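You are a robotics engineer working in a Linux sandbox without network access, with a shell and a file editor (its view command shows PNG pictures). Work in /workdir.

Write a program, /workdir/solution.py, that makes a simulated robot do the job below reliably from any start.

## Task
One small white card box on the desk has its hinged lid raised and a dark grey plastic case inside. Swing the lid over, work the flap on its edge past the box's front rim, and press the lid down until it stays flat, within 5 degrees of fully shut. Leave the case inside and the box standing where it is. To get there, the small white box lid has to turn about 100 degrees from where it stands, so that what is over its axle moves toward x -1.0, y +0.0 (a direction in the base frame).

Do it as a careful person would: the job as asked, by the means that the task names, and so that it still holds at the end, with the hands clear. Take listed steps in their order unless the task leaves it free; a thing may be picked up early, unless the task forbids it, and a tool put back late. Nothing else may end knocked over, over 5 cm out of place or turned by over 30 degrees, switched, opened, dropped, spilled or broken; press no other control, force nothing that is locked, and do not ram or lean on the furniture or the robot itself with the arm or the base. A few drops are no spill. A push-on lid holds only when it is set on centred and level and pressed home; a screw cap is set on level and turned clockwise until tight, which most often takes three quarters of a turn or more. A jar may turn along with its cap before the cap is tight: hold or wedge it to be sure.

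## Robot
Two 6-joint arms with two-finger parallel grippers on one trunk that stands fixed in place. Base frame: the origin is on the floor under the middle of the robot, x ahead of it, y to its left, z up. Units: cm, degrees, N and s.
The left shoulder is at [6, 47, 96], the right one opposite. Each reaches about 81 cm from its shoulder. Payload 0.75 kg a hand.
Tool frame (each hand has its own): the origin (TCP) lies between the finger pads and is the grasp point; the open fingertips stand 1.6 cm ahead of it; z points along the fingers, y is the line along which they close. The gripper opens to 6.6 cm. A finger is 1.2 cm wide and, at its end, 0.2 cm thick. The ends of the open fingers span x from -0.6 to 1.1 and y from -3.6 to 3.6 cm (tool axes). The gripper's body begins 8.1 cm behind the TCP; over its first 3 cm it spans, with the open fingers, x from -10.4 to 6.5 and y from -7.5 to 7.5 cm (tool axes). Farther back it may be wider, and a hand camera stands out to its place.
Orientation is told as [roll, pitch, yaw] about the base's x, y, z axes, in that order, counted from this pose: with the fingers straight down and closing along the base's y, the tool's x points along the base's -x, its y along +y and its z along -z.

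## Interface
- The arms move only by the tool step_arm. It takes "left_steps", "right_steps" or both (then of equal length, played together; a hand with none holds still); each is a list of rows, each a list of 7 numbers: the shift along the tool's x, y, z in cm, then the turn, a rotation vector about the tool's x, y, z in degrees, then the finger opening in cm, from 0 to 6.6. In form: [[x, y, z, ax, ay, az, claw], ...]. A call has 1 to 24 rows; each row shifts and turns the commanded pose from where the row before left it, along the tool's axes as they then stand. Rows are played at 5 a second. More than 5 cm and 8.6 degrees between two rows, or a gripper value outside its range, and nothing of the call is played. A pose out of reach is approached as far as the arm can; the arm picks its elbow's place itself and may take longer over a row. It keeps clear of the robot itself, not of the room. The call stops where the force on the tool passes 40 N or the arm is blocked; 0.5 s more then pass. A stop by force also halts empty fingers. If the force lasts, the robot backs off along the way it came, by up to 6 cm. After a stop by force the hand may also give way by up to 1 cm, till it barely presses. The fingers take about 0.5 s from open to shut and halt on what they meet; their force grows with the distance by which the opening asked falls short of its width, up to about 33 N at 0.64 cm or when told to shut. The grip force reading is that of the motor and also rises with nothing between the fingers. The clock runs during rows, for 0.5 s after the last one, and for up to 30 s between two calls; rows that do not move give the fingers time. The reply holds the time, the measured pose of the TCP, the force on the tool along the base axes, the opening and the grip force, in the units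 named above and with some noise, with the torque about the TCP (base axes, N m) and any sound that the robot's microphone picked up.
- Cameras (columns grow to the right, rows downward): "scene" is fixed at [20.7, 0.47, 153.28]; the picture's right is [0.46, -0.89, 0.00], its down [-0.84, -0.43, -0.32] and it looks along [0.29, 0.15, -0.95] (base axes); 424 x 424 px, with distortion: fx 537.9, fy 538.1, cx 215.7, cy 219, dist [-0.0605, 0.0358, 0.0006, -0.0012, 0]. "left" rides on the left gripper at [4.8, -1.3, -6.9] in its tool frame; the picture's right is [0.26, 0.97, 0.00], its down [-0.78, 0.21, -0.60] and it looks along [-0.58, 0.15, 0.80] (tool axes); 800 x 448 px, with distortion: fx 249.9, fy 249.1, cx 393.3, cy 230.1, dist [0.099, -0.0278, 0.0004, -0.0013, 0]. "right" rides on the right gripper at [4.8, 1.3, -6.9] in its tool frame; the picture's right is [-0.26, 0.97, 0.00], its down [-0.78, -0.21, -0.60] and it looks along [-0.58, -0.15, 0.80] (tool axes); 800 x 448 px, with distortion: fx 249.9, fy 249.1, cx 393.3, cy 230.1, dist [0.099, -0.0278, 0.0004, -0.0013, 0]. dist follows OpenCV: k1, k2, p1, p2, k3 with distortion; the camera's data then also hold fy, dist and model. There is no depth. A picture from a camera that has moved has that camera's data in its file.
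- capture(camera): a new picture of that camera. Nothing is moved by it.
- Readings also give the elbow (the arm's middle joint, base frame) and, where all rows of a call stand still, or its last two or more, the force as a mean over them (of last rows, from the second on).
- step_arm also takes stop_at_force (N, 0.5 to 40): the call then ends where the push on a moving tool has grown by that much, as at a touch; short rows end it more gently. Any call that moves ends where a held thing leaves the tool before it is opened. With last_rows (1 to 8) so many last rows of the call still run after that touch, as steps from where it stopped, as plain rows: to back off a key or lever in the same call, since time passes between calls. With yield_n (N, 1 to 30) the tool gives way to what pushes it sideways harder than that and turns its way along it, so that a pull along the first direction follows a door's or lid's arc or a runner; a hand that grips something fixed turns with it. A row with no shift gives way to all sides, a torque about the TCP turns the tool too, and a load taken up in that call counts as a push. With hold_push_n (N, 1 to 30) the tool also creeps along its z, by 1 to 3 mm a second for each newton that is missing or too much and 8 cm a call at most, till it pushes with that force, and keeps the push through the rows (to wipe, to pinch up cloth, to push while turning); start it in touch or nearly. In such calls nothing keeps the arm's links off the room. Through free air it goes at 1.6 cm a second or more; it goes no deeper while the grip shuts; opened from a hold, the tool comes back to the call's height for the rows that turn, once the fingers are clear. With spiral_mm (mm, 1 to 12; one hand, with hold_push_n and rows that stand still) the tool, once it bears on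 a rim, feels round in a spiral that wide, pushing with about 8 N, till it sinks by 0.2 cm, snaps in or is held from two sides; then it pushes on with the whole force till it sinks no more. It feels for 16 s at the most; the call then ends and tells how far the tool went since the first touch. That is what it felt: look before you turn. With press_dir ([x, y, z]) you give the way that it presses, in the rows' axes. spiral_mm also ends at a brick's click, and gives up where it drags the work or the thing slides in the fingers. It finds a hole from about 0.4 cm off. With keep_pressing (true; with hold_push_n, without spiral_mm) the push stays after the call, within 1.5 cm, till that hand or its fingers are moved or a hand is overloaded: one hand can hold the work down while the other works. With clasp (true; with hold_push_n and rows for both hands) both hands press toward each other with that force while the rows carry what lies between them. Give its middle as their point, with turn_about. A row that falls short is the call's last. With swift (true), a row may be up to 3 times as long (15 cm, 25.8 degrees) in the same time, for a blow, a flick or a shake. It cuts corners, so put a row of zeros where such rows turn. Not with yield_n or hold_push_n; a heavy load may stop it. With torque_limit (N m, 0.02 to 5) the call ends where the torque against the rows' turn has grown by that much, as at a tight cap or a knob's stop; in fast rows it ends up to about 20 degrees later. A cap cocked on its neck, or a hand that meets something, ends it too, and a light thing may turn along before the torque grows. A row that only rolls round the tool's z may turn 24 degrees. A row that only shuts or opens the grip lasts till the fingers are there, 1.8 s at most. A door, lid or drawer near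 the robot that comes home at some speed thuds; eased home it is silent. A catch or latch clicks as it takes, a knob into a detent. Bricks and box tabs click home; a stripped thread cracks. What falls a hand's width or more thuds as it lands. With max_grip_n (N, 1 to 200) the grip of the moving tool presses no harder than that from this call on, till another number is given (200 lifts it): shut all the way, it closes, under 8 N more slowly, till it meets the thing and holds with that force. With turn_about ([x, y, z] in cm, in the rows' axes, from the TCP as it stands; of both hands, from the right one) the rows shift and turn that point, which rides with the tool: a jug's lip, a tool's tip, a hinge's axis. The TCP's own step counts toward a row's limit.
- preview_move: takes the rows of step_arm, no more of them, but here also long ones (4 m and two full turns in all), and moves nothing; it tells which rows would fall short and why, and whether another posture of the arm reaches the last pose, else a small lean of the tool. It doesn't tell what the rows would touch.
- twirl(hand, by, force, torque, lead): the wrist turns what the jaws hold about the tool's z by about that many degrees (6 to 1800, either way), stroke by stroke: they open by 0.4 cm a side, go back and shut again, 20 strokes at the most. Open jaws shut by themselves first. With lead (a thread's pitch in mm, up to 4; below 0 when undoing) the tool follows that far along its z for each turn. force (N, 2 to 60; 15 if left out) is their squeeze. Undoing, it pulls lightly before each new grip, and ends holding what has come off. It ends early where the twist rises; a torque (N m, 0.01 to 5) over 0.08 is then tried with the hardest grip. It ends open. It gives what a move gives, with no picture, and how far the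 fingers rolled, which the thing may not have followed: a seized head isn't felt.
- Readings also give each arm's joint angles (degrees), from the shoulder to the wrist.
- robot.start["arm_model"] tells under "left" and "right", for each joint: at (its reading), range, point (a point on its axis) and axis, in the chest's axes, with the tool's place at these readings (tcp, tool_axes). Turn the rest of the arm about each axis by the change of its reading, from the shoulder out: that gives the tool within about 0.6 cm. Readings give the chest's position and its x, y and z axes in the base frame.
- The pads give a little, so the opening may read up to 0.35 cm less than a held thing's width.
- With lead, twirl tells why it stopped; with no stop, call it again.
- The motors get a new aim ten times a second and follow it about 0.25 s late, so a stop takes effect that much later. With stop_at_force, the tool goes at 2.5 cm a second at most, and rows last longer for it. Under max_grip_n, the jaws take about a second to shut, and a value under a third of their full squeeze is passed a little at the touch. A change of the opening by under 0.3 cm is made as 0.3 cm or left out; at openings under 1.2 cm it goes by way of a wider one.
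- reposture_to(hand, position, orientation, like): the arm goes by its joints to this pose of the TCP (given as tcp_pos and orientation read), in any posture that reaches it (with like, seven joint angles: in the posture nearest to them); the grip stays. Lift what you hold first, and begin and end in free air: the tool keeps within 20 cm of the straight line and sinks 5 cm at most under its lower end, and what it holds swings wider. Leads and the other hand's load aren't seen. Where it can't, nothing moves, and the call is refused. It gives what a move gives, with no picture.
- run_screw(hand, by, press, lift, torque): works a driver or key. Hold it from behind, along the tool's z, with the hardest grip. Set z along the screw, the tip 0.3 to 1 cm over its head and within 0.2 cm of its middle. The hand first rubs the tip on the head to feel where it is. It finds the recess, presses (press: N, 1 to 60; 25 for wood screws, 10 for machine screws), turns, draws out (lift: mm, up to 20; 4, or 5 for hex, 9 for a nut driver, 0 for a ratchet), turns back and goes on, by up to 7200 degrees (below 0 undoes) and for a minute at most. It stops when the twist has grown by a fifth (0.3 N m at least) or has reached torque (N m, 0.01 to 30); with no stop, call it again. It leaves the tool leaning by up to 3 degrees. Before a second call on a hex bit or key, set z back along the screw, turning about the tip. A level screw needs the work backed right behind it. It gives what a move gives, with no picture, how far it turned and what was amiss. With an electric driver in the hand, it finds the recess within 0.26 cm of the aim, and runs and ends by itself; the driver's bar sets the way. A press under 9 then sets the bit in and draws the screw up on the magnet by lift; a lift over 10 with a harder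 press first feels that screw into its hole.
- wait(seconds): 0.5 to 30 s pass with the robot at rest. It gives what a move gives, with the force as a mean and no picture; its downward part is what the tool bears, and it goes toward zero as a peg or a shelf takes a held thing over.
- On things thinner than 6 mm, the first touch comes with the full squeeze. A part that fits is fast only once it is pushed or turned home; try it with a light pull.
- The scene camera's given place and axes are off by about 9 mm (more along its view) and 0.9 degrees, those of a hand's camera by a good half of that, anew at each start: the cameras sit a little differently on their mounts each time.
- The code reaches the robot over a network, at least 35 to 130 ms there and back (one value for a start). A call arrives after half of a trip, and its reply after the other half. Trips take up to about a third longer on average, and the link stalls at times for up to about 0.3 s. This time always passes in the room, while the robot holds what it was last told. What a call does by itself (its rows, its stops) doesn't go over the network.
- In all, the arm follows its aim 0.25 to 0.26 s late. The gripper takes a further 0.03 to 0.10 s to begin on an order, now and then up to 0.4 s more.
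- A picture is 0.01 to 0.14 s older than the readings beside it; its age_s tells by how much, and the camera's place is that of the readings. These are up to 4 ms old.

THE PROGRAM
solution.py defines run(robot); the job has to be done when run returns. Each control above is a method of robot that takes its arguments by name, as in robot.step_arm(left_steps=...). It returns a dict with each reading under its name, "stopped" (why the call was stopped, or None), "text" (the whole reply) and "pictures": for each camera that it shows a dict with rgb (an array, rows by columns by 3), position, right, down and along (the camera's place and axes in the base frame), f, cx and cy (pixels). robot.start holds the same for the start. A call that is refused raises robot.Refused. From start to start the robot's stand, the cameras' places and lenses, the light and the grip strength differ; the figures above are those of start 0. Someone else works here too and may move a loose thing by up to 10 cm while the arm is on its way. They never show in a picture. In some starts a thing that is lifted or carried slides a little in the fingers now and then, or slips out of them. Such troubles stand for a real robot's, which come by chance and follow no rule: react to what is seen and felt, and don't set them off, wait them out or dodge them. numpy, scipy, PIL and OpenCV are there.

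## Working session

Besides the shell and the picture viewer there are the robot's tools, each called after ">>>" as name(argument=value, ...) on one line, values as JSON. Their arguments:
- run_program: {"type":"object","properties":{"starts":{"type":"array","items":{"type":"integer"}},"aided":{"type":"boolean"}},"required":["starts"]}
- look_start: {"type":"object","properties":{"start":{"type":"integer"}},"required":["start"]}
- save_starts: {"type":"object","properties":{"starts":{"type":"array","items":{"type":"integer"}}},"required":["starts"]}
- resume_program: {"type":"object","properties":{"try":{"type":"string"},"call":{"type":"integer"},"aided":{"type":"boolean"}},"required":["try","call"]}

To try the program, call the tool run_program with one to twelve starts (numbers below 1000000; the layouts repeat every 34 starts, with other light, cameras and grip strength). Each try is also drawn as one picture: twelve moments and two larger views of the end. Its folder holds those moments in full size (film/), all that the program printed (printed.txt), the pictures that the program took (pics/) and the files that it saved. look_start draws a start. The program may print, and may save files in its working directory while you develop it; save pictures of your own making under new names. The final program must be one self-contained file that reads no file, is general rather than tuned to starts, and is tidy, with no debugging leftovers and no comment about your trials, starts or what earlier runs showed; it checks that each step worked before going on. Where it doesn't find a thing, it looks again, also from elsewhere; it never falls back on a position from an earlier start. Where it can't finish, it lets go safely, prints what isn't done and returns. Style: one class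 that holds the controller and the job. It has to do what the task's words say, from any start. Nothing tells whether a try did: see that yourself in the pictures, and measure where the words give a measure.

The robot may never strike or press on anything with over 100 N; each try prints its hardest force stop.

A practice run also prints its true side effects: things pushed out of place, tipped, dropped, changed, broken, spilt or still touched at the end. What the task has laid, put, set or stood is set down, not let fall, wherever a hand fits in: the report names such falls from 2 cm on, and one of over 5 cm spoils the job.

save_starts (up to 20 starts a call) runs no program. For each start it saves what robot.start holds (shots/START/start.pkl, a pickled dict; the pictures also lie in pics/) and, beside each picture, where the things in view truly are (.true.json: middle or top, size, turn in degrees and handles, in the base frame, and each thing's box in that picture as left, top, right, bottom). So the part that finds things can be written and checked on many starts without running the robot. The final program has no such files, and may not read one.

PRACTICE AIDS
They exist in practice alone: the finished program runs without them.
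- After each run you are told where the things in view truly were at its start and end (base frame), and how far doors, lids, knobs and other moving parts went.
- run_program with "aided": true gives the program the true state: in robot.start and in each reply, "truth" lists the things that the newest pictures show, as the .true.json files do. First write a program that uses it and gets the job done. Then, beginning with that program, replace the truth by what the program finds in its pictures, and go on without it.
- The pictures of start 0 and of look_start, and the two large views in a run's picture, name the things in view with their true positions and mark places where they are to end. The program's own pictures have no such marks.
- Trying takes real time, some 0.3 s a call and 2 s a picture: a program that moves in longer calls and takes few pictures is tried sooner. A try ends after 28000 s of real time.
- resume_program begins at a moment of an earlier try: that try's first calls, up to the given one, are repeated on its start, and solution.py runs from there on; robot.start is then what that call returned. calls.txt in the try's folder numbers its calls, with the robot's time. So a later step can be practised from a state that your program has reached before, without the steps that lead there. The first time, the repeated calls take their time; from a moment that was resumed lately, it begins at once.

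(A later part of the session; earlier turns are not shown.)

```bash
cd /workdir && cat solution.py | head -420
```

```text
"""Shut the small white card box: swing the lid over, tuck its flap in, press it flat.

The arms' readings are too coarse for a flap of one centimetre, so each hand steers by its own
camera, which sees both its fingertips and the edges of the box. The box is lighter than the
flap is stiff, so the left hand backs it while the right hand folds the flap.

Lengths are in cm, angles in degrees. The box frame has its origin under the middle of the box,
x toward the hinge, y to the left and z up.
"""
import contextlib
import itertools
from types import SimpleNamespace

import cv2
import numpy as np
from scipy.spatial.transform import Rotation

HALF = np.array([3.1, 4.6, 1.292])      # half sizes of the tray
RIM = 2 * HALF[2]
CARD = 0.1                              # thickness of the card
HINGE = np.array([3.13, 0.0, 2.652])
LID_LENGTH = 6.2
FOLD = (5.886, -0.066)                  # the flap's fold, along the lid and above it
FLAP_LENGTH, FLAP_HALF = 1.08, 4.14
RAISED, RIM_LID = 100.0, 10.0           # the lid when raised, and when the folded flap meets the rim
FLAT_LID = 1.2                          # the lid gets this low only with the flap inside
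SPLAYED, TUCKED = 36.6, -3.0            # the flap's lean out of square when free, and when inside
SPLAY_RANGE = (-20.0, 40.0)
OPEN = 6.6
DESK_COLOUR = np.array([250.0, 230, 198])

# Points of a finger in tool axes, y counted outward from its pad.
TIP = np.array([0.33, 0.0, 1.5])
CORNER = np.array([0.82, 0.0, 1.5])     # the tip's corner on the camera's side
FINGER_EDGES = np.array([[[0.68, 0, 1.5], [-0.02, 0, 1.5]],
                         [[-0.21, 0.01, 1.36], [-1.34, 0.31, -2.0]],
                         [[0.84, 0.24, 1.41], [1.46, 1.39, -1.5]]])
FINGER_HULLS = (np.array([[0.82, 0, 1.5], [0.82, 0.2, 1.5], [-0.16, 0, 1.5], [-2.6, 0.63, -5.6],
                          [1.9, 0, -3.5], [1.85, 2.1, -3.3], [0, 2.4, -5.8]]),
                np.array([[1.8, 0.1, -3.1], [1.8, 2.4, -3.1], [2.5, 0.1, -4.4], [2.5, 2.7, -4.4],
                          [2.5, 0.1, -6.2], [2.5, 2.7, -6.2], [0, 2.4, -5.8], [0, 0.1, -5.8]]))


# ---------------------------------------------------------------- geometry

def turn(vector):
    return Rotation.from_rotvec(np.asarray(vector, float), degrees=True).as_matrix()


def turn_vector(matrix):
    return Rotation.from_matrix(matrix).as_rotvec(degrees=True)


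def heading(matrix):
    return np.degrees(np.arctan2(matrix[1, 0] - matrix[0, 1], matrix[0, 0] + matrix[1, 1]))


def aim(yaw, dip, roll=0.0):
    """Tool axes for fingers that point along yaw and dip under the level; unrolled, the camera is below."""
    return turn([0, 0, yaw]) @ turn([0, 90 + dip, 0]) @ turn([0, 0, roll])


def on_lid(lid, along, above=0.0, y=0.0):
    """The point that lies so far from the hinge along the lid and so far above it."""
    return HINGE + turn([0, lid, 0]) @ [-along, y, above]


def on_flap(lid, splay, down, out=0.0, y=0.0):
    """The point that lies so far down the flap from its fold and so far out from it."""
    return on_lid(lid, *FOLD, y) + turn([0, lid + splay, 0]) @ [-out, 0, -down]


# ---------------------------------------------------------------- pictures

def camera_axes(pic):
    return Rotation.from_matrix(np.c_[pic["right"], pic["down"], pic["along"]]).as_matrix()


def project(pic, points):
    """Pixels of points given in the camera's axes."""
    z = np.maximum(points[..., 2], 1e-3)
    x, y = points[..., 0] / z, points[..., 1] / z
    r2 = np.minimum(x * x + y * y, 3.5)
    k1, k2, p1, p2, k3 = pic["dist"]
    gain = 1 + r2 * (k1 + r2 * (k2 + r2 * k3))
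    return np.stack([pic["cx"] + pic["f"] * (x * gain + 2 * p1 * x * y + p2 * (r2 + 2 * x * x)),
                     pic["cy"] + pic["fy"] * (y * gain + p1 * (r2 + 2 * y * y) + 2 * p2 * x * y)], -1)


def desk_colour(pic):
    colours = pic["rgb"][::4, ::4].reshape(-1, 3)
    return np.median(colours[colours.sum(1) >= 0.8 * np.percentile(colours.sum(1), 92)], axis=0)


def blurred(pic, sigma):
    """The picture, smoothed, with its brightness and colour cast evened out by the desk's colour."""
    gain = DESK_COLOUR / np.maximum(desk_colour(pic), 30)
    gain = np.minimum(gain, 1.1 * gain[2])      # Where the desk is burnt out, white is to stay white.
    return cv2.GaussianBlur((pic["rgb"] * gain).astype(np.float32), (0, 0), sigma)


def sample(image, pixels):
    flat = np.clip(pixels, -9, 9999).reshape(-1, pixels.shape[-2], 2).astype(np.float32)
    return cv2.remap(image, flat, None, cv2.INTER_LINEAR).reshape(*pixels.shape[:-1], -1)


def clear_view(pic):
    view = np.zeros(pic["rgb"].shape[:2], np.float32)
    view[5:-5, 5:-5] = 1
    return view


def coolness(colour):
    return (colour[..., 2] - colour[..., 0]) / (colour[..., 2] + colour[..., 0] + 20)


def finger_step(inner, outer):
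    """How much a pair of colours looks like a dark finger before a lighter ground, 0 to 1."""
    a, b = inner.mean(-1), outer.mean(-1)
    return np.clip(4 * (b - a) / (b + a + 40) - 0.3, 0, 1) * np.clip((b - 80) / 40, 0, 1) * (a < 150)


def card_step(inner, outer):
    """How much a pair of colours looks like white card before a darker or warmer ground, 0 to 1."""
    a, b = inner.mean(-1), outer.mean(-1)
    step = np.hypot(8 * np.maximum(coolness(inner) - coolness(outer), 0),
                    6 * np.maximum(a - b, 0) / (a + b + 40))
    return np.tanh(step) * np.clip((a - 50) / 50, 0, 1) * np.clip((coolness(inner) + 0.14) / 0.08, 0, 1)


def edge_normals(see, points, along, outward):
    """Pixels of edge points, and the edges' outward normals in the picture."""
    pixels = see(points)
    normals = (see(points + 0.01 * along) - pixels)[:, ::-1] * [-1, 1]
    normals /= np.linalg.norm(normals, axis=1, keepdims=True) + 1e-12
    side = (normals * (see(points + 0.01 * outward) - pixels)).sum(1, keepdims=True)
    return pixels, normals * np.sign(side)


def nearest_edges(image, pixels, normals, reach, step):
    """Where the picture's edges cross the normals, and how strong they are."""
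    offsets = np.arange(-reach - 2, reach + 2.01, 0.5)
    across, along = pixels[:, None] + offsets[None, :, None] * normals[:, None], normals[:, None, ::-1] * [-1, 1]
    colours = np.mean([sample(image, across + k * along) for k in (-2, 0, 2)], axis=0)
    slope = np.linalg.norm(colours[:, 5:-3] - colours[:, 3:-5], axis=-1)
    offsets = offsets[4:-4]
    peak = np.zeros(slope.shape, bool)
    peak[:, 1:-1] = (slope[:, 1:-1] >= slope[:, :-2]) & (slope[:, 1:-1] > slope[:, 2:])
    strength = step(colours[:, :-8], colours[:, 8:]) * np.tanh(slope / 12) * peak
    best = np.clip((strength * np.exp(-(offsets / reach) ** 2)).argmax(1), 1, len(offsets) - 2)
    rows = np.arange(len(pixels))
    a, b, c = slope[rows, best - 1], slope[rows, best], slope[rows, best + 1]
    found = offsets[best] + 0.5 * np.clip(0.5 * (a - c) / np.minimum(a - 2 * b + c, -1e-6), -1, 1)
    return pixels + found[:, None] * normals, strength[rows, best]


def adjust(model, x, prior, spread, targets, normals, weights, scale):
    """Robust least squares: the parameters that bring the model's pixels onto the edges, and the misses."""
    def misses(x):
        return ((model(x) - targets) * normals).sum(1)

    for _ in range(3):
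        miss = misses(x)
        jac = np.stack([(misses(x + 1e-3 * e) - miss) / 1e-3 for e in np.eye(len(x))], 1)
        w = weights / (1 + (miss / scale) ** 2) ** 2 / scale ** 2
        x = x - np.linalg.solve(jac.T @ (jac * w[:, None]) + np.diag(spread ** -2.0),
                                jac.T @ (w * miss) + (x - prior) / spread ** 2)
    return x, misses(x)


# ---------------------------------------------------------------- the fingers in their camera

def finger_point(point, side, width):
    return point * [1, side, 1] + [0, side * width / 2, 0]


def fit_fingers(pic, eye, axes, width):
    """The camera's place and axes in the tool frame, from the open fingers' outline; None if it is unclear."""
    points, along, outward, labels = [], [], [], []
    for label, (side, (k, count)) in enumerate(itertools.product((-1, 1), enumerate((8, 20, 20)))):
        ends = finger_point(FINGER_EDGES[k], side, width)
        points.append(np.linspace(*ends, count))
        along.append(np.tile(ends[1] - ends[0], (count, 1)))
        outward.append(points[-1] - finger_point(np.array([0.3, 0.2, -1.0]), side, width))
        labels += [label] * count
    points, along, outward = np.vstack(points), np.vstack(along), np.vstack(outward)

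    def see(x, p=points):
        return project(pic, (p - eye - x[:3]) @ turn(x[3:]) @ axes)

    x, spread = np.zeros(6), np.full(6, 0.5)
    normals = edge_normals(lambda p: see(x, p), points, along, outward)[1]
    shifts = np.array(list(itertools.product(np.arange(-1.4, 1.41, 0.14), repeat=3)))
    pixels, image = project(pic, (points - eye - shifts[:, None]) @ axes), blurred(pic, 1.5)
    score = finger_step(sample(image, pixels - 3 * normals), sample(image, pixels + 3 * normals))
    x[:3] = shifts[score.sum(1).argmax()]
    image = blurred(pic, 0.7)
    for reach in (8, 6, 4, 3):
        pixels, normals = edge_normals(lambda p: see(x, p), points, along, outward)
        targets, strength = nearest_edges(image, pixels, normals, reach, finger_step)
        x, miss = adjust(see, x, np.zeros(6), spread, targets, normals, 3 * strength, reach / 3)
    hits = np.bincount(labels, (np.abs(miss) < 1) & (strength > 0.2)).reshape(2, 3)
    if (hits < [4, 6, 10]).any():
        return None
    return eye + x[:3], turn(x[3:]) @ axes


def view_past_fingers(pic, eye, axes, width):
    view = clear_view(pic)
    for side, hull in itertools.product((-1, 1), FINGER_HULLS):
        corners = (finger_point(hull, side, width) - eye) @ axes
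        points = np.vstack([np.linspace(a, b, 12) for a, b in itertools.combinations(corners, 2)])
        outline = project(pic, points[points[:, 2] > 0.35 * np.linalg.norm(points, axis=1)])
        cv2.fillConvexPoly(view, cv2.convexHull(outline.round().astype(np.int32)), 0)
    return cv2.erode(view, np.ones((7, 7), np.uint8))


# ---------------------------------------------------------------- the box in a camera

def box_parts(lid, splay):
    """Middle, axes and half sizes of the tray, the lid and the flap."""
    return [(np.array([0, 0, HALF[2]]), np.eye(3), HALF),
            (on_lid(lid, LID_LENGTH / 2), turn([0, lid, 0]), np.array([LID_LENGTH / 2, HALF[1], 0.06])),
            (on_flap(lid, splay, FLAP_LENGTH / 2), turn([0, lid + splay, 0]),
             np.array([0.06, FLAP_HALF, FLAP_LENGTH / 2]))]


def ray_entry(part, eye, points):
    """At what share of the way to each point the line of sight enters a part, and across which axis."""
    middle, axes, half = part
    origin, ray = (eye - middle) @ axes, (points - eye) @ axes + 1e-9
    first, second = (-half - origin) / ray, (half - origin) / ray
    near = np.minimum(first, second)
    hit = (near.max(1) < np.maximum(first, second).min(1)) & (near.max(1) > 0)
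    return np.where(hit, near.max(1), np.inf), near.argmax(1)


def box_edges(eye, lid, splay):
    """Points on the edges at which the eye sees card before something else."""
    parts, found = box_parts(lid, splay), []
    for index, (middle, axes, half) in enumerate(parts):
        local_eye = (eye - middle) @ axes
        if index == 0:      # The back wall lies in shadow, so the card seems to end before it.
            local_eye[0] = min(local_eye[0], half[0] - CARD)
        for k, sign_a, sign_b in itertools.product(range(3), (-1, 1), (-1, 1)):
            a, b, count = (k + 1) % 3, (k + 2) % 3, int(2 * half[k] / 0.22)
            if count < 2:
                continue
            local = np.zeros((count, 3))
            local[:, k] = ((np.arange(count) + 0.5) / count * 2 - 1) * half[k]
            local[:, a], local[:, b] = sign_a * half[a], sign_b * half[b]
            # A rim stands out against the dark inside, unless the wall's inner face shows.
            rim = (index == 0 and k != 2 and local[0, 2] > 0 and local_eye[2] > half[2]
                   and half[1 - k] - local_eye[1 - k] * np.sign(local[0, 1 - k]) < 0.3 * (local_eye[2] - half[2]))
            outline = (sign_a * local_eye[a] > half[a]) != (sign_b * local_eye[b] > half[b])
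            at_hinge = k == 1 and local[0, 0] > 0 and (lid > 45 if index == 1 else index == 0 and local[0, 2] > 0)
            if at_hinge or not (rim or outline):
                continue
            away = local @ axes.T
            if rim:
                away = np.zeros((count, 3))
                away[:, 1 - k] = -np.sign(local[0, 1 - k])
                local = local + CARD * away
            points = middle + local @ axes.T
            outward = np.cross(axes[:, k], points - eye)
            outward *= (np.sign((outward * away).sum(1)) / np.linalg.norm(outward, axis=1))[:, None]
            shown = np.ones(count, bool)
            for other in {0, 1, 2} - {index}:
                shown &= ray_entry(parts[other], eye, points)[0] > 1 - 0.12 / np.linalg.norm(eye - middle)
                beside, face = ray_entry(parts[other], eye, points + 0.1 * outward)
                shown &= np.isinf(beside) | ((other == 0) & (face == 2))
            found.append(np.c_[np.full(count, index), local, np.tile(axes[:, k], (count, 1)), outward][shown])
    found = np.vstack(found)
    return SimpleNamespace(part=found[:, 0].astype(int), local=found[:, 1:4], along=found[:, 4:7],
                           outward=found[:, 7:])


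def edge_points(edges, lid, splay):
    middles, axes, _ = (np.array(v)[edges.part] for v in zip(*box_parts(lid, splay)))
    return middles + np.einsum("nij,nj->ni", axes, edges.local)


def fit_box(pic, view, guesses, spread, search):
    """Lay the box's edges on a picture.

    Each guess is (eye, axes, lid, splay), with the camera in the box frame; the one that suits
    best when shifted by up to `search` pixels is refined. `spread` is the doubt in the box's
    shift, its turn, the lid and the splay.
    """
    gap = 2.5 + search / 35
    steps = np.arange(-int(search / gap * 1.3), int(search / gap * 1.3) + 1) * gap / 1.3
    shifts = np.array(list(itertools.product(steps, steps)))
    image, best = blurred(pic, gap / 2), (-np.inf,)
    for guess in guesses:
        eye, axes, lid, splay = guess
        edges = box_edges(eye, lid, splay)
        pixels, normals = edge_normals(lambda p: project(pic, (p - eye) @ axes),
                                       edge_points(edges, lid, splay), edges.along, edges.outward)
        tried, across = pixels[::2] + shifts[:, None], gap * normals[::2]
        score = card_step(sample(image, tried - across), sample(image, tried + across)) - 0.3
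        score = (score * sample(view, tried)[..., 0]).sum(1) - 2 * (shifts ** 2).sum(1) / search ** 2
        if score.max() > best[0]:
            best = score.max(), guess, edges, pixels + shifts[score.argmax()], normals
    _, (eye, axes, lid, splay), edges, targets, normals = best

    def camera(x):
        return turn(x[3:6]) @ eye + x[:3], turn(x[3:6]) @ axes

    def see(x, points=None):
        place, frame = camera(x)
        return project(pic, ((edge_points(edges, x[6], x[7]) if points is None else points) - place) @ frame)

    prior, spread = np.r_[np.zeros(6), lid, splay], np.array(spread, float)
    x = adjust(see, prior, prior, spread * np.r_[np.ones(6), 0.01, 0.01], targets, normals,
               sample(view, targets)[:, 0] * 100 + 1, 60.0)[0]
    image = blurred(pic, 0.7)
    for reach in (10, 8, 6, 5, 4, 3):
        edges = box_edges(camera(x)[0], x[6], x[7])
        pixels, normals = edge_normals(lambda p: see(x, p), edge_points(edges, x[6], x[7]),
                                       edges.along, edges.outward)
        targets, strength = nearest_edges(image, pixels, normals, reach, card_step)
        shown = sample(view, pixels)[:, 0] * sample(view, targets)[:, 0] > 0.5
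        x, miss = adjust(see, x, prior, spread, targets, normals, strength * shown, reach / 3)
        x[7] = np.clip(x[7], *SPLAY_RANGE)
    hit = (np.abs(miss) < 1) & (strength > 0.2) & shown
    # A lid that lies over the tray shows its white top; dark spots there count as misses.
    top = see(x, np.array([on_lid(x[6], along, 0, y) for along in range(1, 6) for y in range(-3, 4)]))
    dark = (sample(image, top).mean(-1) < 135) & (sample(view, top)[:, 0] > 0.5) & (x[6] < 45)
    count, (place, frame) = shown.sum() + 3 * dark.sum(), camera(x)
    return SimpleNamespace(eye=place, axes=frame, lid=x[6], splay=x[7], hits=np.bincount(edges.part, hit, 3),
                           share=hit.sum() / max(count, 1), score=3 * hit.sum() - count)


def seek_box(pic, view, eye, axes, states):
    """The best fit of the box when the camera's place is known only to some centimetres."""
    fits = []
    for scale in (0.88, 0.96, 1.04, 1.12):
        guesses = [(eye * scale, turn(eye / np.linalg.norm(eye) * roll) @ axes, *state)
                   for roll in (-5, 0, 5) for state in states]
        fit = fit_box(pic, view, guesses, [3, 3, 3, 8, 8, 8, 4, 3], 80)
        fits.append(fit_box(pic, view, [(fit.eye, fit.axes, fit.lid, fit.splay)], [1, 1, 1, 4, 4, 4, 4, 3], 10))
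    return max(fits, key=lambda fit: fit.score)


def open_trays(pic):
    """Place and heading, in the base frame, of each dark oblong that could be the open tray seen from above."""
    image, found = blurred(pic, 0.6), []
    matrix = np.array([[pic["f"], 0, pic["cx"]], [0, pic["fy"], pic["cy"]], [0, 0, 1]])
    for limit in (130, 105, 155, 80):
        dark = ((image.mean(-1) < limit) & (coolness(image) > -0.06)).astype(np.uint8)
        dark = cv2.morphologyEx(dark, cv2.MORPH_OPEN, np.ones((5, 5), np.uint8))
        for outline in cv2.findContours(dark, cv2.RETR_EXTERNAL, cv2.CHAIN_APPROX_NONE)[0]:
            if cv2.contourArea(outline) < 250:
                continue
            rays = cv2.undistortPoints(outline.astype(float), matrix, np.asarray(pic["dist"], float))[:, 0]
            rays = np.c_[rays, np.ones(len(rays))] @ camera_axes(pic).T
            if rays[:, 2].max() > -0.3:
                continue
            flat = (rays[:, :2] / -rays[:, 2:]).astype(np.float32)
            middle, size, angle = cv2.minAreaRect(flat)
            yaw = (angle + (90 if size[0] > size[1] else 0) + 90) % 180 - 90
            drop = np.sqrt(8.6 * 5.5 / (size[0] * size[1]))
            place = pic["position"] + drop * np.r_[middle, -1] - [0, 0, RIM]
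            if (1.25 < max(size) / min(size) < 2.1 and cv2.contourArea(flat) > 0.75 * size[0] * size[1]
                    and 20 < place[0] < 75 and abs(place[1]) < 40 and 50 < place[2] < 92
                    and all(np.linalg.norm(place[:2] - other[:2]) > 3 for other, _ in found)):
                found.append((place, yaw))
    return found


# ---------------------------------------------------------------- the controller and the job

class BoxCloser:
    """Both arms, what they know of the box, and the job. A step that fails raises RuntimeError."""

    LOOKOUTS = np.array([[36.0, 28, 98], [38, 15, 98], [42, 22, 103]])     # of the left hand, in the base frame
    TUCK_WIDTH = 1.1
    TUCK_Y = 3.3                        # the flap is pushed nearly in line with the backing finger
    TUCK_LID = 19.0
    WRIST_BEND = 10.0
    LEARNING = np.array([0.3, 0.6, 0.3, 0, 0.3, 0])
    NAIL = finger_point(CORNER, 1, TUCK_WIDTH)      # the corner of the lower right finger that works the flap
    LIDS = (0, 4, 9, 14, 19, 25, 33, 42, 52, 63, 75, 87, 100, 112)

    def __init__(self, robot):
        self.robot, self.reading = robot, robot.start
        # The left fingers come from the left, the right ones from the front and one above the other.
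        # A hand checks its camera at its perch, watches from its post, and must reach its far places.
        self.left = self.make_hand(
            "left", side=1, perch=np.array([1.0, 16, 12]), gaze=aim(-80, 66), post=np.array([-1.0, 10, 7]),
            far=[[6.8, 2.4, 7], [5, 3, 1.5]], stances=[aim(yaw, 48, 13) for yaw in (-96, -85, -72, -60)])
        self.right = self.make_hand(
            "right", side=-1, perch=np.array([-9.0, -3, 12]), gaze=aim(25, 66, -90), post=np.array([-8, -3.5, 6.5]),
            far=[[-2, 4, 2.9]],
            stances=[aim(yaw, dip, -90) for yaw, dip in ((35, 48), (36, 44), (29, 46), (40, 42), (44, 39), (50, 36))])
        self.place, self.yaw, self.lid, self.splay = None, 0.0, RAISED, SPLAYED

    # ------------------------------------------------------------ arms

    def make_hand(self, name, **places):
        start = self.robot.start
        model, pic = start["arm_model"][name], start["pictures"][name]
        free = [i for i, (low, high) in enumerate(model["range"]) if high > low]
        chest, base = np.array(start["chest axes"]).T, np.array(start["chest position"])
        axes = np.array(model["axis"])[free] @ chest.T
        hand = SimpleNamespace(
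            name=name, free=free, zero=np.array(model["at"])[free], limits=np.array(model["range"])[free] + [1, -1],
            pivots=np.array(model["point"])[free] @ chest.T + base,
            pins=axes / np.linalg.norm(axes, axis=1, keepdims=True), tcp=chest @ model["tcp"] + base,
            tool=Rotation.from_matrix(chest @ np.array(model["tool_axes"]).T).as_matrix(),
            lag_up=np.array([-0.17, -0.55, -0.65, 0, 0.05, 0]), lag_down=np.array([0.1, 2.0, 0.35, 0, 0.45, 0]),
            sense=np.ones(6), width=OPEN, calibrated=False, stance=None,
            origin=np.zeros(3), frame=np.eye(3), skew=np.eye(3), **places)
        tcp, hand.attitude = hand.order = self.read_pose(hand)
        hand.goal = hand.order_joints = self.joints(hand)
        hand.eye, hand.camera = (pic["position"] - tcp) @ hand.attitude, hand.attitude.T @ camera_axes(pic)
        return hand

    def read_pose(self, hand):
        angles = Rotation.from_euler("xyz", self.reading[hand.name + "_orientation"], degrees=True)
```

```bash
cd /workdir && sed -n 420,809p solution.py
```

```text
        angles = Rotation.from_euler("xyz", self.reading[hand.name + "_orientation"], degrees=True)
        return np.array(self.reading[hand.name + "_tcp_pos"], float), angles.as_matrix() @ np.diag([-1.0, 1, -1])

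    def joints(self, hand):
        return self.inverse(hand, *self.read_pose(hand),
                            np.array(self.reading[hand.name + "_joint angles"])[hand.free])[0]

    @staticmethod
    def forward(hand, joints):
        """TCP, tool axes and Jacobian at the given joint angles."""
        spin, shift, pivots, pins = np.eye(3), np.zeros(3), [], []
        for pivot, pin, angle in zip(hand.pivots, hand.pins, joints - hand.zero):
            pivots.append(spin @ pivot + shift)
            pins.append(spin @ pin)
            step = turn(pins[-1] * angle)
            spin, shift = step @ spin, step @ (shift - pivots[-1]) + pivots[-1]
        tcp = spin @ hand.tcp + shift
        return tcp, spin @ hand.tool, np.vstack([np.radians(np.cross(pins, tcp - np.array(pivots))).T,
                                                 np.transpose(pins)])

    def inverse(self, hand, tcp, axes, joints):
        """The nearest joint angles for a pose, and whether they reach it."""
        for _ in range(40):
            at, frame, jac = self.forward(hand, joints)
            error = np.r_[tcp - at, turn_vector(axes @ frame.T)]
            if np.abs(error).max() < 1e-3:
                break
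            step = np.linalg.solve(jac.T @ jac + 1e-4 * np.eye(6), jac.T @ error)
            joints = np.clip(joints + step * min(1, 15 / np.abs(step).max()), *hand.limits.T)
        return joints, np.abs(error).max() < 0.05

    def plan(self, hand, joints, tips, attitude, pace):
        """Joint angles along each straight leg of the fingertips' way."""
        tcp, axes, _ = self.forward(hand, joints)
        tip, legs = tcp + axes @ TIP, []
        for goal in tips:
            twist = turn_vector(axes.T @ attitude)
            count = int(max(np.linalg.norm(goal - tip) / pace, np.linalg.norm(twist) / 6)) + 1
            legs.append([])
            for share in np.arange(1, count + 1) / count:
                frame = axes @ turn(twist * share)
                joints, reached = self.inverse(hand, tip + (goal - tip) * share - frame @ TIP, frame, joints)
                if not reached:
                    raise RuntimeError(f"the {hand.name} hand does not reach its place")
                legs[-1].append(joints)
            tip, axes = goal, attitude
        return legs

    def travel(self, hand, tips, attitude, pace, touching=False):
        """Take the fingertips through places in the base frame, as the arm reads them, `pace` cm a row.

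        Each joint trails its order by its friction, so the order leads by what was last seen of that,
        and the slack is taken up before a joint turns back. A move in touch keeps the push it has.
        """
        joints = start = hand.goal if touching else self.joints(hand)
        orders = [hand.order_joints]
        for leg in self.plan(hand, joints, tips, attitude, pace):
            for k, angles in enumerate(leg):
                turned = (leg[min(k + 3, len(leg) - 1)] - joints) * hand.sense < (-0.25 if touching else -0.1)
                hand.sense = np.where(turned, -hand.sense, hand.sense)
                if turned[1:3].any() and pace <= 1:
                    orders += [np.where(turned, joints - self.lag(hand), orders[-1])] * 2
                moves = turned | ((angles - joints) * hand.sense > 0)
                joints = np.where(moves, angles, joints)
                orders.append(np.where(moves, joints - self.lag(hand), orders[-1]))
        hand.attitude, hand.goal = attitude, joints
        self.play(hand, orders[1:])
        if not touching:
            seen = self.joints(hand) - hand.order_joints
            for lag, side in ((hand.lag_up, 1), (hand.lag_down, -1)):
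                lag += ((hand.sense == side) & (joints != start)) * self.LEARNING * np.clip(seen - lag, -0.6, 0.6)

    @staticmethod
    def lag(hand):
        return np.where(hand.sense > 0, hand.lag_up, hand.lag_down)

    def play(self, hand, orders):
        """Take a hand's order through these joint angles.

        The robot takes an order back to where the arm is at a stop, and to what the arm can do
        at a pose out of reach; the record of the order follows suit.
        """
        rows = []
        for number, order in enumerate(orders, 1):
            start, frame = hand.order
            tcp, axes = self.note_order(hand, order)
            twist = turn_vector(frame.T @ axes)
            count = int(max(np.linalg.norm(tcp - start) / 4.8, np.linalg.norm(twist) / 8.4)) + 1
            rows += [[*(tcp - start) @ frame @ turn(twist * k / count) / count, *twist / count, hand.width]
                     for k in range(count)]
            if len(rows) > 20 or number == len(orders):
                self.reading, rows = self.robot.step_arm(**{hand.name + "_steps": np.array(rows).tolist()}), []
                if self.reading["stopped"]:
                    self.note_order(hand, self.joints(hand))
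                    raise RuntimeError(f"the {hand.name} arm was stopped ({self.reading['stopped']})")
                if f"{hand.name} hand out of reach" in self.reading["text"]:
                    self.note_order(hand, self.joints(hand) - self.lag(hand))

    def note_order(self, hand, joints):
        hand.order, hand.order_joints = self.forward(hand, joints)[:2], joints
        return hand.order

    def where(self, hand, point=TIP):
        """A point of the hand, and the hand's axes, in the box frame."""
        tcp, axes = self.read_pose(hand)
        true_axes = hand.skew.T @ axes
        return (tcp + axes @ TIP - hand.origin) @ hand.frame + true_axes @ (point - TIP), true_axes

    def move(self, hand, *places, axes=None, point=TIP, pace=1.0, touching=False):
        """Take a point of the hand through places in the box frame."""
        attitude = hand.attitude if axes is None else hand.skew @ axes
        offset = hand.skew.T @ attitude @ (point - TIP)
        tips = [hand.origin + hand.frame @ (place - offset) for place in places]
        self.travel(hand, tips, attitude, pace, touching)

    def set_width(self, hand, width):
        hand.width = width
        self.reading = self.robot.step_arm(**{hand.name + "_steps": [[0.0] * 6 + [width]] * 2})

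    def choose_stance(self, hand, *places):
        """Settle on the first stance in which a hand reaches these places with its wrist bent enough to steer."""
        tips, options = [hand.origin + hand.frame @ place for place in places], []
        for stance in hand.stances:
            with contextlib.suppress(RuntimeError):
                way = np.vstack(self.plan(hand, self.joints(hand), tips, hand.skew @ stance, 3))
                options.append((min(way[:, 4].min(), self.WRIST_BEND), stance))
        if not options:
            raise RuntimeError(f"the box is out of the {hand.name} hand's reach")
        hand.stance = max(options, key=lambda option: option[0])[1]

    def withdraw(self, lookout):
        """Draw each hand back from the box along its fingers, take it to its side of a lookout, and open it."""
        for hand in (self.right, self.left):
            if self.place is not None and self.where(hand)[0][2] < 12:
                tcp, axes = self.read_pose(hand)
                self.travel(hand, [tcp + axes @ (TIP - [0, 0, 5])], axes, 1)
        for hand in (self.right, self.left):
            self.travel(hand, [lookout * [1, hand.side, 1]], aim(0, 90), 3)
            if hand.width != OPEN:
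                self.set_width(hand, OPEN)

    # ------------------------------------------------------------ looking

    def capture(self, camera):
        """A new picture. The exposure wavers, so if the desk is burnt out, the darkest of a few is kept."""
        pics = []
        while not pics or (len(pics) < 5 and desk_colour(pics[-1]).min() > 240):
            pics.append(self.robot.capture(camera=camera)["pictures"][camera])
        return min(pics, key=lambda pic: pic["rgb"].mean())

    def find_box(self, camera):
        """Place the box roughly: by its open tray, or else near where it last was. Tells whether it was seen."""
        pic, fits = self.capture(camera), []
        leads = [(place, [yaw], RAISED, 8) for place, yaw in open_trays(pic)]
        if self.place is not None and camera == "scene":
            leads.append((self.place, self.yaw + np.arange(-24, 25, 8), self.lid, 80))
        for place, yaws, lid, search in leads:
            guesses = [((pic["position"] - place) @ turn([0, 0, yaw]), turn([0, 0, -yaw]) @ camera_axes(pic),
                        lid, self.splay) for yaw in yaws]
            fit = fit_box(pic, clear_view(pic), guesses, [search / 4, search / 4, 4, 1, 1, 5, 8, 1], search)
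            fits.append(fit_box(pic, clear_view(pic), [(fit.eye, fit.axes, fit.lid, fit.splay)],
                                [2, 2, 4, 1, 1, 5, 8, 1], 8))
        shares = [min(fit.share, fit.hits.sum() / max(2.2 * fit.lid, 120)) for fit in fits]
        if max(shares, default=0) < 0.6:
            return False
        best = fits[np.argmax(shares)]
        frame = camera_axes(pic) @ best.axes.T
        self.place, self.yaw, self.lid = pic["position"] - frame @ best.eye, heading(frame), best.lid
        for hand in (self.left, self.right):
            hand.origin, hand.frame = self.place, turn([0, 0, self.yaw])
            hand.skew = hand.frame
        return True

    def search(self):
        """Stand the hands aside and look for the box; if it does not show, look from other places."""
        for lookout in self.LOOKOUTS:
            self.withdraw(lookout)
            if any(self.find_box(camera) for camera in ("scene", "right", "left")):
                return
        if self.place is None:
            raise RuntimeError("the box was not found")

    def calibrate(self, hand):
        """Find how the camera sits to the open fingers. They stay dark while the desk passes behind them."""
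        lightest = self.robot.start["pictures"][hand.name]["rgb"]
        for roll, shift in ((0, [0, 0, 0]), (25, [0, 3, 1]), (-25, [0, -2, 2]), (50, [2, 4, 2]), (-50, [2, 0, 3])):
            self.move(hand, hand.perch + shift, axes=hand.gaze @ turn([0, 0, roll]), pace=3)
            pic = self.capture(hand.name)
            lightest = np.maximum(lightest, pic["rgb"])
            mount = fit_fingers({**pic, "rgb": lightest}, hand.eye, hand.camera,
                                self.reading[hand.name + "_gripper_width"])
            if mount:
                (hand.eye, hand.camera), hand.calibrated = mount, True
                return
        raise RuntimeError(f"the {hand.name} camera does not show its fingertips clearly")

    def sight(self, hand):
        """A hand's picture, the part of it that the fingers leave free, and the camera in the box frame."""
        pic, width = self.capture(hand.name), self.reading[hand.name + "_gripper_width"]
        eye, axes = self.where(hand, hand.eye)
        return pic, view_past_fingers(pic, hand.eye, hand.camera, width), eye, axes @ hand.camera

    def look(self, hand, lids=None, splays=None, afresh=False):
        """Measure where the hand is from the box, and how lid and flap stand.

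        The fit starts from what is expected and is sought more widely if it comes out poor;
        `afresh`, it is sought widely at once, and if need be for any stand of the lid.
        """
        pic, view, eye, axes = self.sight(hand)
        states = list(itertools.product(lids or [self.lid], splays or [self.splay]))
        if afresh:
            fit, states = seek_box(pic, view, eye, axes, states), [(lid, self.splay) for lid in self.LIDS]
        else:
            fit = fit_box(pic, view, [(eye, axes, *state) for state in states], [0.4, 0.4, 0.4, 0.5, 0.5, 2, 3, 5], 16)
        if fit.share < 0.75:
            other = seek_box(pic, view, eye, axes, states)
            if other.score > fit.score + 20 and other.share > (0.6 if afresh else 0.8):
                fit = other
        if fit.hits.sum() < 40 or fit.share < (0.5 if fit.hits[0] >= 20 else 0.8):      # Stricter without the tray.
            raise RuntimeError(f"the {hand.name} camera does not show the box where it was")
        true_axes = fit.axes @ hand.camera.T
        tcp, axes = self.read_pose(hand)
        hand.skew = axes @ true_axes.T
        hand.frame = turn([0, 0, np.clip(self.yaw, heading(hand.skew) - 7, heading(hand.skew) + 7)])
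        hand.origin = tcp + axes @ TIP - hand.frame @ (fit.eye - true_axes @ (hand.eye - TIP))
        if hand is self.right:
            self.lid, self.splay = fit.lid, fit.splay
        return fit

    # ------------------------------------------------------------ the job

    def take_posts(self):
        """Bring both hands up to the box and let each measure it."""
        for hand in (self.right, self.left):
            if not hand.calibrated:
                self.calibrate(hand)
        for hand in (self.right, self.left):
            hand.origin, hand.frame, hand.skew = self.right.origin, self.right.frame, self.right.frame
            self.choose_stance(hand, hand.post + [0, 0, 5])
            self.move(hand, hand.post + [0, 0, 5], axes=hand.stance, pace=2)
            self.look(hand, afresh=True)
            self.choose_stance(hand, hand.post, *hand.far)
            self.move(hand, hand.post, axes=hand.stance)

    def survey(self):
        """From the posts, find how the box, its lid and its flap stand."""
        # A flap that was let go has either sprung out again, or gone in and taken the lid lower.
        self.splay = SPLAYED if self.lid > FLAT_LID else TUCKED
        self.look(self.right, [self.lid, max(self.lid - RIM_LID, 0)], afresh=True)
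        raised = self.lid > RIM_LID + 1
        self.look(self.left, splays=[SPLAYED if raised else TUCKED], afresh=True)
        loose = raised or (self.lid > FLAT_LID and self.flap_sticks_out())
        self.splay = SPLAYED if loose else TUCKED

    def flap_sticks_out(self):
        """Look along the box's front with the left camera: a flap that is outside shows against the desk."""
        self.move(self.left, [-2.8, 18.5, 10], point=self.left.eye)
        pic, view, eye, axes = self.sight(self.left)
        inside, outside = (fit_box(pic, view, [(eye, axes, self.lid, splay)], [0.3, 0.3, 0.3, 0.5, 0.5, 2, 1, 1], 10)
                           for splay in (TUCKED, SPLAYED))
        return outside.hits.sum() > inside.hits.sum()

    def swing_lid(self):
        """Swing the lid over with the left fingertips, till the flap hangs a little above the rim."""
        hand, start = self.left, self.lid + 20
        self.move(hand, on_lid(start, 5.2, 0.3, 8.5), point=CORNER, axes=hand.stance, pace=2)
        self.look(hand)
        self.move(hand, on_lid(start, 5.6, 0.3, 6.5), on_lid(start, 5.6, 0.3, 3), point=CORNER)
        arc = [on_lid(lid, 5.2, 0.3, 3) for lid in np.arange(35, max(start - 5, 36), 5)[::-1]]
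        self.move(hand, *arc, point=CORNER, pace=0.5)
        self.look(self.right, self.LIDS)
        for _ in range(6):
            if self.lid < self.TUCK_LID + 2:
                self.move(hand, self.where(hand)[0] + [0, 0.8, 1.5])
                return
            goal = (self.lid + self.TUCK_LID) / 2 - 1       # By halves, as a step can overshoot.
            self.move(hand, self.where(hand)[0] + on_lid(goal, 5.2) - on_lid(self.lid, 5.2), pace=0.25)
            self.look(self.right, list(np.arange(goal - 6, self.lid + 3, 3)))
        raise RuntimeError("the lid did not swing over")

    def back_box(self):
        """Ease the left fingertips against the box's back, at its left end, till the right camera sees it stir."""
        hand = self.left
        self.move(hand, [3.5, 7, 6.5], axes=hand.stance, pace=1.5)
        self.look(hand)
        self.move(hand, [4.5, 6, 1.9], [4.4, 3.6, 1.9])
        before = self.far_corner()
        for x in np.arange(4.0, 3.0, -0.17):
            self.move(hand, [x, 3.6, 1.9], pace=0.15, touching=True)
            if (self.far_corner() - before)[0] < -0.06:
                return
        raise RuntimeError("the left fingers did not meet the box's back")

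    def far_corner(self):
        """Where the right camera sees the box's rear left corner, in the base frame."""
        hand = self.right
        self.look(hand)
        tcp, axes = self.read_pose(hand)
        return tcp + axes @ TIP + hand.skew @ (HALF - self.where(hand)[0])

    def push_flap(self, lid, along, above, splays):
        """One short push with the lower right fingertip, and a look at what it did."""
        self.move(self.right, on_lid(lid, along, above, self.TUCK_Y), point=self.NAIL, pace=0.08, touching=True)
        self.look(self.right, [lid + change for change in (5, 3, 1.5, 0, -1.5, -3, -4.5, -6)], splays)

    def tuck_flap(self):
        """Take the lid's edge between the right fingertips: the lower one folds the flap past square,
        the upper one keeps the lid from jumping up, and then brings it down with the flap behind the rim."""
        hand = self.right
        self.move(hand, [-5.5, 0.5, 5.5], point=self.NAIL, axes=hand.stance)
        self.look(hand, [self.lid + change for change in (-4, -2, 0, 2)], [SPLAYED])
        lid = self.lid
        for along, y in ((7.6, -0.7), (6.7, -0.15)):
            self.move(hand, on_lid(lid, along, -0.45, self.TUCK_Y + y), point=self.NAIL, pace=0.5)
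            self.look(hand)
        self.push_flap(lid, 6.05, -0.45, [15, 22, 29, 36])
        if lid < 15:
            for lid in np.linspace(lid, 17, 4):
                self.push_flap(lid, 5.85, -0.4, [6, 14, 22, 30])
        lid = 18
        for along in (5.7, 5.6, 5.5, 5.4, 5.3, 5.2):
            self.push_flap(lid, along, -0.5, [-18, -10, -2, 6, 14])
            if self.splay < -12:
                break
            if self.lid < RIM_LID + 4:      # The lid is sinking, and the flap must stay clear of the rim.
                lid += 0.8
        self.push_flap(13.5, 5.62, -0.5, [-18, -12, -6])
        self.move(hand, on_lid(8.5, 5.62, -0.5, self.TUCK_Y), on_lid(6.5, 5.75, -0.5, self.TUCK_Y),
                  point=self.NAIL, pace=0.08, touching=True)
        self.move(hand, [-3.05, self.TUCK_Y, 2.95], [-3.9, self.TUCK_Y - 0.4, 3.6], point=self.NAIL, pace=0.15,
                  touching=True)
        self.move(self.left, self.where(self.left)[0] + [0.5, 1, 1], [4.3, 8, 5], pace=1.5)

    def press_lid(self):
        """Ease the lid down with the left fingertips, well in from its edges."""
        hand, spot = self.left, [-1.7, 2.2]
        self.move(hand, [-1.5, 5, 5.5], [-1.7, 3.2, 4.4], point=CORNER, axes=hand.stance)
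        self.look(hand)
        for z in (3.5, 3.1, 2.85, 2.7, 2.55, 2.4, 2.25):
            self.move(hand, [*spot, z], point=CORNER, pace=0.06, touching=True)
            self.lid = self.look(hand, [0, 1.5, 3, 4.5, 6]).lid
            if self.lid < FLAT_LID:
                break
        self.move(hand, [*spot, 5], point=CORNER, pace=0.5)

    def return_to_posts(self):
        self.move(self.right, self.right.post, pace=1.5)
        self.move(self.left, self.left.post, pace=1.5)
        self.set_width(self.left, OPEN)

    def shut_box(self):
        """Do the step that the box's state calls for and look again, till it is shut with the hands off it."""
        self.search()
        self.take_posts()
        for attempt in itertools.count():
            self.survey()
            if self.lid < 2.2 and self.splay < 15:
                return
            if attempt == 5:
                raise RuntimeError("the lid does not stay shut with its flap inside")
            self.set_width(self.left, 0.0)
            if self.splay < 15:
                self.press_lid()
            else:
                self.set_width(self.right, self.TUCK_WIDTH)
                if self.lid > self.TUCK_LID + 5:
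                    self.swing_lid()
                self.back_box()
                self.tuck_flap()
            self.return_to_posts()

    def run(self):
        """Do the job; after a step that failed, draw back and begin again from what is seen."""
        faults, troubles = (RuntimeError, ValueError, self.robot.Refused), []
        while len(troubles) < 5:
            try:
                self.shut_box()
                self.withdraw(self.LOOKOUTS[0])
                print(f"The box is shut: its flap is inside and its lid {max(self.lid, 0):.1f} degrees from flat.")
                return
            except faults as error:
                troubles.append(error)
                print(f"Drawing back: {error}.")
        with contextlib.suppress(*faults):
            self.withdraw(self.LOOKOUTS[0])
        print(f"Not done: the box is not known to be shut, as {troubles[-1]}.")


def run(robot):
    BoxCloser(robot).run()
```

```bash
cd /workdir && ls runs/050_start7140 runs/050_start7140/film && cut -c1-170 runs/050_start7140/calls.txt | head -140
```

```text
runs/050_start7140:
calls.txt
film
film.png
pics
printed.txt
solution.py

runs/050_start7140/film:
00_0s.png
01_9s.png
02_27s.png
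03_40s.png
04_53s.png
05_72s.png
06_84s.png
07_101s.png
08_113s.png
09_129s.png
10_157s.png
11_170s.png
1 2.4 s step_arm
2 3.8 s step_arm
3 3.9 s capture
4 8.8 s step_arm
5 8.9 s capture
6 12.5 s step_arm
7 12.6 s capture
8 14.2 s step_arm
9 14.3 s capture
10 17.0 s step_arm
11 18.8 s step_arm
12 18.9 s capture
13 21.9 s step_arm
14 22.0 s capture
15 23.5 s capture
16 25.8 s step_arm
17 27.0 s step_arm
18 28.4 s step_arm
19 28.5 s capture
20 30.4 s step_arm
21 35.0 s step_arm
22 35.1 s capture
23 37.1 s step_arm
24 37.2 s capture
25 38.3 s step_arm
26 38.5 s capture
27 40.0 s step_arm
28 41.6 s step_arm
29 41.7 s capture
30 44.2 s step_arm
31 44.3 s capture
32 46.0 s step_arm
33 46.1 s capture
34 47.2 s step_arm
35 47.3 s capture
36 48.4 s step_arm
37 48.5 s capture
38 50.9 s step_arm
39 51.0 s capture
40 52.9 s step_arm
41 53.0 s capture
42 54.1 s step_arm
43 54.2 s capture
44 56.5 s step_arm
45 56.6 s capture
46 58.5 s step_arm
47 58.6 s capture
48 60.0 s step_arm
49 60.1 s capture
50 61.4 s step_arm
51 61.5 s capture
52 62.8 s step_arm
53 62.9 s capture
54 65.5 s step_arm
55 65.6 s capture
56 68.4 s step_arm
57 71.6 s step_arm
58 73.2 s step_arm
59 75.0 s step_arm
60 76.4 s step_arm
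61 77.8 s step_arm
62 77.9 s capture
63 79.1 s capture
64 81.1 s step_arm
65 81.2 s capture
66 82.8 s step_arm
67 83.8 s step_arm
68 85.6 s step_arm
69 85.7 s capture
70 88.0 s step_arm
71 88.1 s capture
72 89.8 s step_arm
73 89.9 s capture
74 92.2 s step_arm
75 92.3 s capture
76 94.4 s step_arm
77 94.5 s capture
78 95.6 s step_arm
79 95.7 s capture
80 98.0 s step_arm
81 98.1 s capture
82 99.8 s step_arm
83 99.9 s capture
84 101.5 s step_arm
85 101.5 s capture
86 103.8 s step_arm
87 103.9 s capture
88 106.7 s step_arm
89 106.8 s capture
90 108.7 s step_arm
91 108.8 s capture
92 110.1 s step_arm
93 110.2 s capture
94 111.5 s step_arm
95 111.6 s capture
96 112.9 s step_arm
97 113.0 s capture
98 115.5 s step_arm
99 115.5 s capture
100 118.4 s step_arm
101 122.0 s step_arm
102 123.4 s step_arm
103 125.2 s step_arm
104 126.6 s step_arm
105 128.0 s step_arm
106 128.2 s capture
107 129.3 s capture
108 131.0 s step_arm
109 131.1 s capture
110 132.7 s step_arm
111 135.7 s step_arm
112 135.8 s capture
113 140.7 s step_arm
114 141.9 s step_arm
115 142.0 s capture
116 144.1 s step_arm
117 144.2 s capture
118 145.9 s step_arm
119 146.0 s capture
120 147.3 s step_arm
121 147.4 s capture
122 149.5 s step_arm
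123 150.3 s step_arm
124 152.1 s step_arm
125 153.5 s step_arm
126 153.6 s capture
127 154.7 s capture
128 157.4 s step_arm
129 159.0 s step_arm
130 163.8 s step_arm
131 165.6 s step_arm
132 170.0 s step_arm
```

View /workdir/runs/050_start7140/film.png

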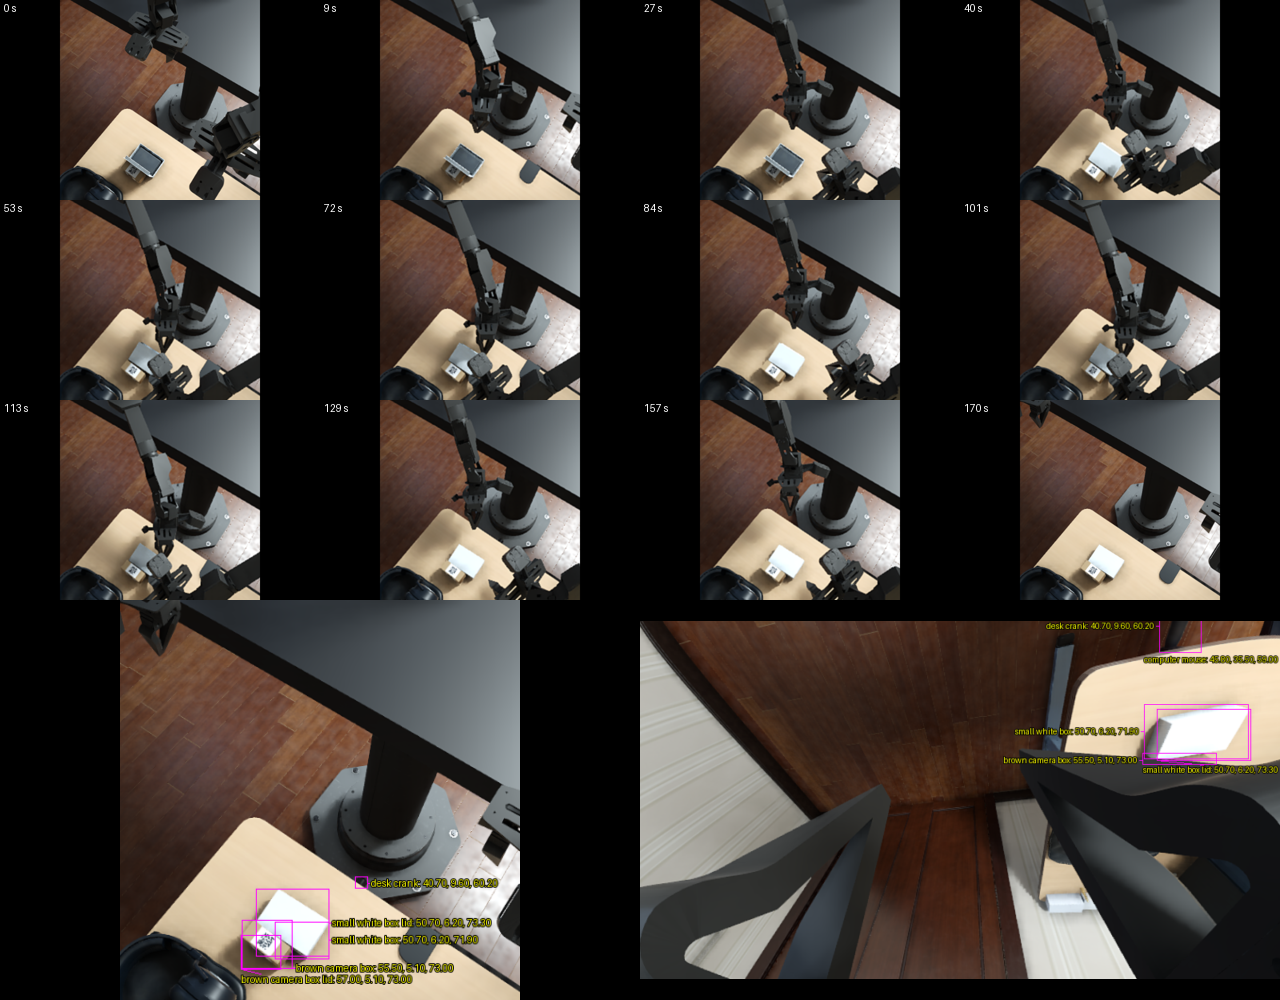

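```bash
cd /workdir && for d in runs/050_*; do echo "$d $(wc -l < $d/calls.txt) $(tail -1 $d/calls.txt) :: $(cat $d/printed.txt | tr '\n' '|')"; cmp $d/solution.py solution.py; done; ls runs/050_start7140/pics | tr '\n' ' '
```

```text
runs/050_start7140 132 132 170.0 s step_arm :: The box is shut: its flap is inside and its lid 0.0 degrees from flat.|
runs/050_start8160 80 80 112.3 s step_arm :: The box is shut: its flap is inside and its lid 0.1 degrees from flat.|
runs/050_start8161 93 93 126.0 s step_arm :: The box is shut: its flap is inside and its lid 0.3 degrees from flat.|
runs/050_start8162 87 87 117.6 s step_arm :: The box is shut: its flap is inside and its lid 0.5 degrees from flat.|
runs/050_start8163 89 89 122.6 s step_arm :: The box is shut: its flap is inside and its lid 0.0 degrees from flat.|
runs/050_start8164 89 89 120.4 s step_arm :: The box is shut: its flap is inside and its lid 0.5 degrees from flat.|
runs/050_start8165 89 89 128.5 s step_arm :: The box is shut: its flap is inside and its lid 0.3 degrees from flat.|
runs/050_start8166 95 95 123.1 s step_arm :: The box is shut: its flap is inside and its lid 0.1 degrees from flat.|
runs/050_start8167 87 87 120.5 s step_arm :: The box is shut: its flap is inside and its lid 0.2 degrees from flat.|
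runs/050_start8168 85 85 119.0 s step_arm :: The box is shut: its flap is inside and its lid 0.0 degrees from flat.|
runs/050_start8169 89 89 124.0 s step_arm :: The box is shut: its flap is inside and its lid 0.0 degrees from flat.|
runs/050_start8172 87 87 118.1 s step_arm :: The box is shut: its flap is inside and its lid 0.5 degrees from flat.|
000_left.json 000_left.png 000_right.json 000_right.png 000_scene.json 000_scene.png 003_scene.json 003_scene.png 005_right.json 005_right.png 008_left.json 008_left.png 011_right.json 011_right.png 014_left.json 014_left.png 017_right.json 017_right.png 018_left.json 018_left.png 023_left.json 023_left.png 027_right.json 027_right.png 029_right.json 029_right.png 031_right.json 031_right.png 035_left.json 035_left.png 037_right.json 037_right.png 040_right.json 040_right.png 042_right.json 042_right.png 044_right.json 044_right.png 046_right.json 046_right.png 049_right.json 049_right.png 051_right.json 051_right.png 053_right.json 053_right.png 056_right.json 056_right.png 058_right.json 058_right.png 060_right.json 060_right.png 062_right.json 062_right.png 065_right.json 065_right.png 074_right.json 074_right.png 075_left.json 075_left.png 077_left.json 077_left.png 082_left.json 082_left.png 084_right.json 084_right.png 087_right.json 087_right.png 089_right.json 089_right.png 091_right.json 091_right.png 094_right.json 094_right.png 096_right.json 096_right.png 098_right.json 098_right.png 101_right.json 101_right.png 103_right.json 103_right.png 105_right.json 105_right.png 108_right.json 108_right.png 110_right.json 110_right.png 112_right.json 112_right.png 115_right.json 115_right.png 117_right.json 117_right.png 125_right.json 125_right.png 126_left.json 126_left.png 129_left.json 129_left.png 132_left.json 132_left.png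 136_left.json 136_left.png 138_left.json 138_left.png 140_left.json 140_left.png 142_left.json 142_left.png 148_right.json 148_right.png 149_left.json 149_left.png 
```

```bash
cd /workdir && python3 -c "
import cv2, numpy as np
d='runs/050_start7140/pics/'
names=['065_right','074_right','077_left','125_right','129_left','148_right']
ims=[]
for n in names:
    im=cv2.imread(d+n+'.png'); cv2.putText(im,n,(10,30),0,1,(0,255,255),2); ims.append(im)
out=np.vstack([np.hstack(ims[i:i+2]) for i in (0,2,4)])
cv2.imwrite('dev/check_7140_two_goes.png',out)
"
```

```text
(no output)
```

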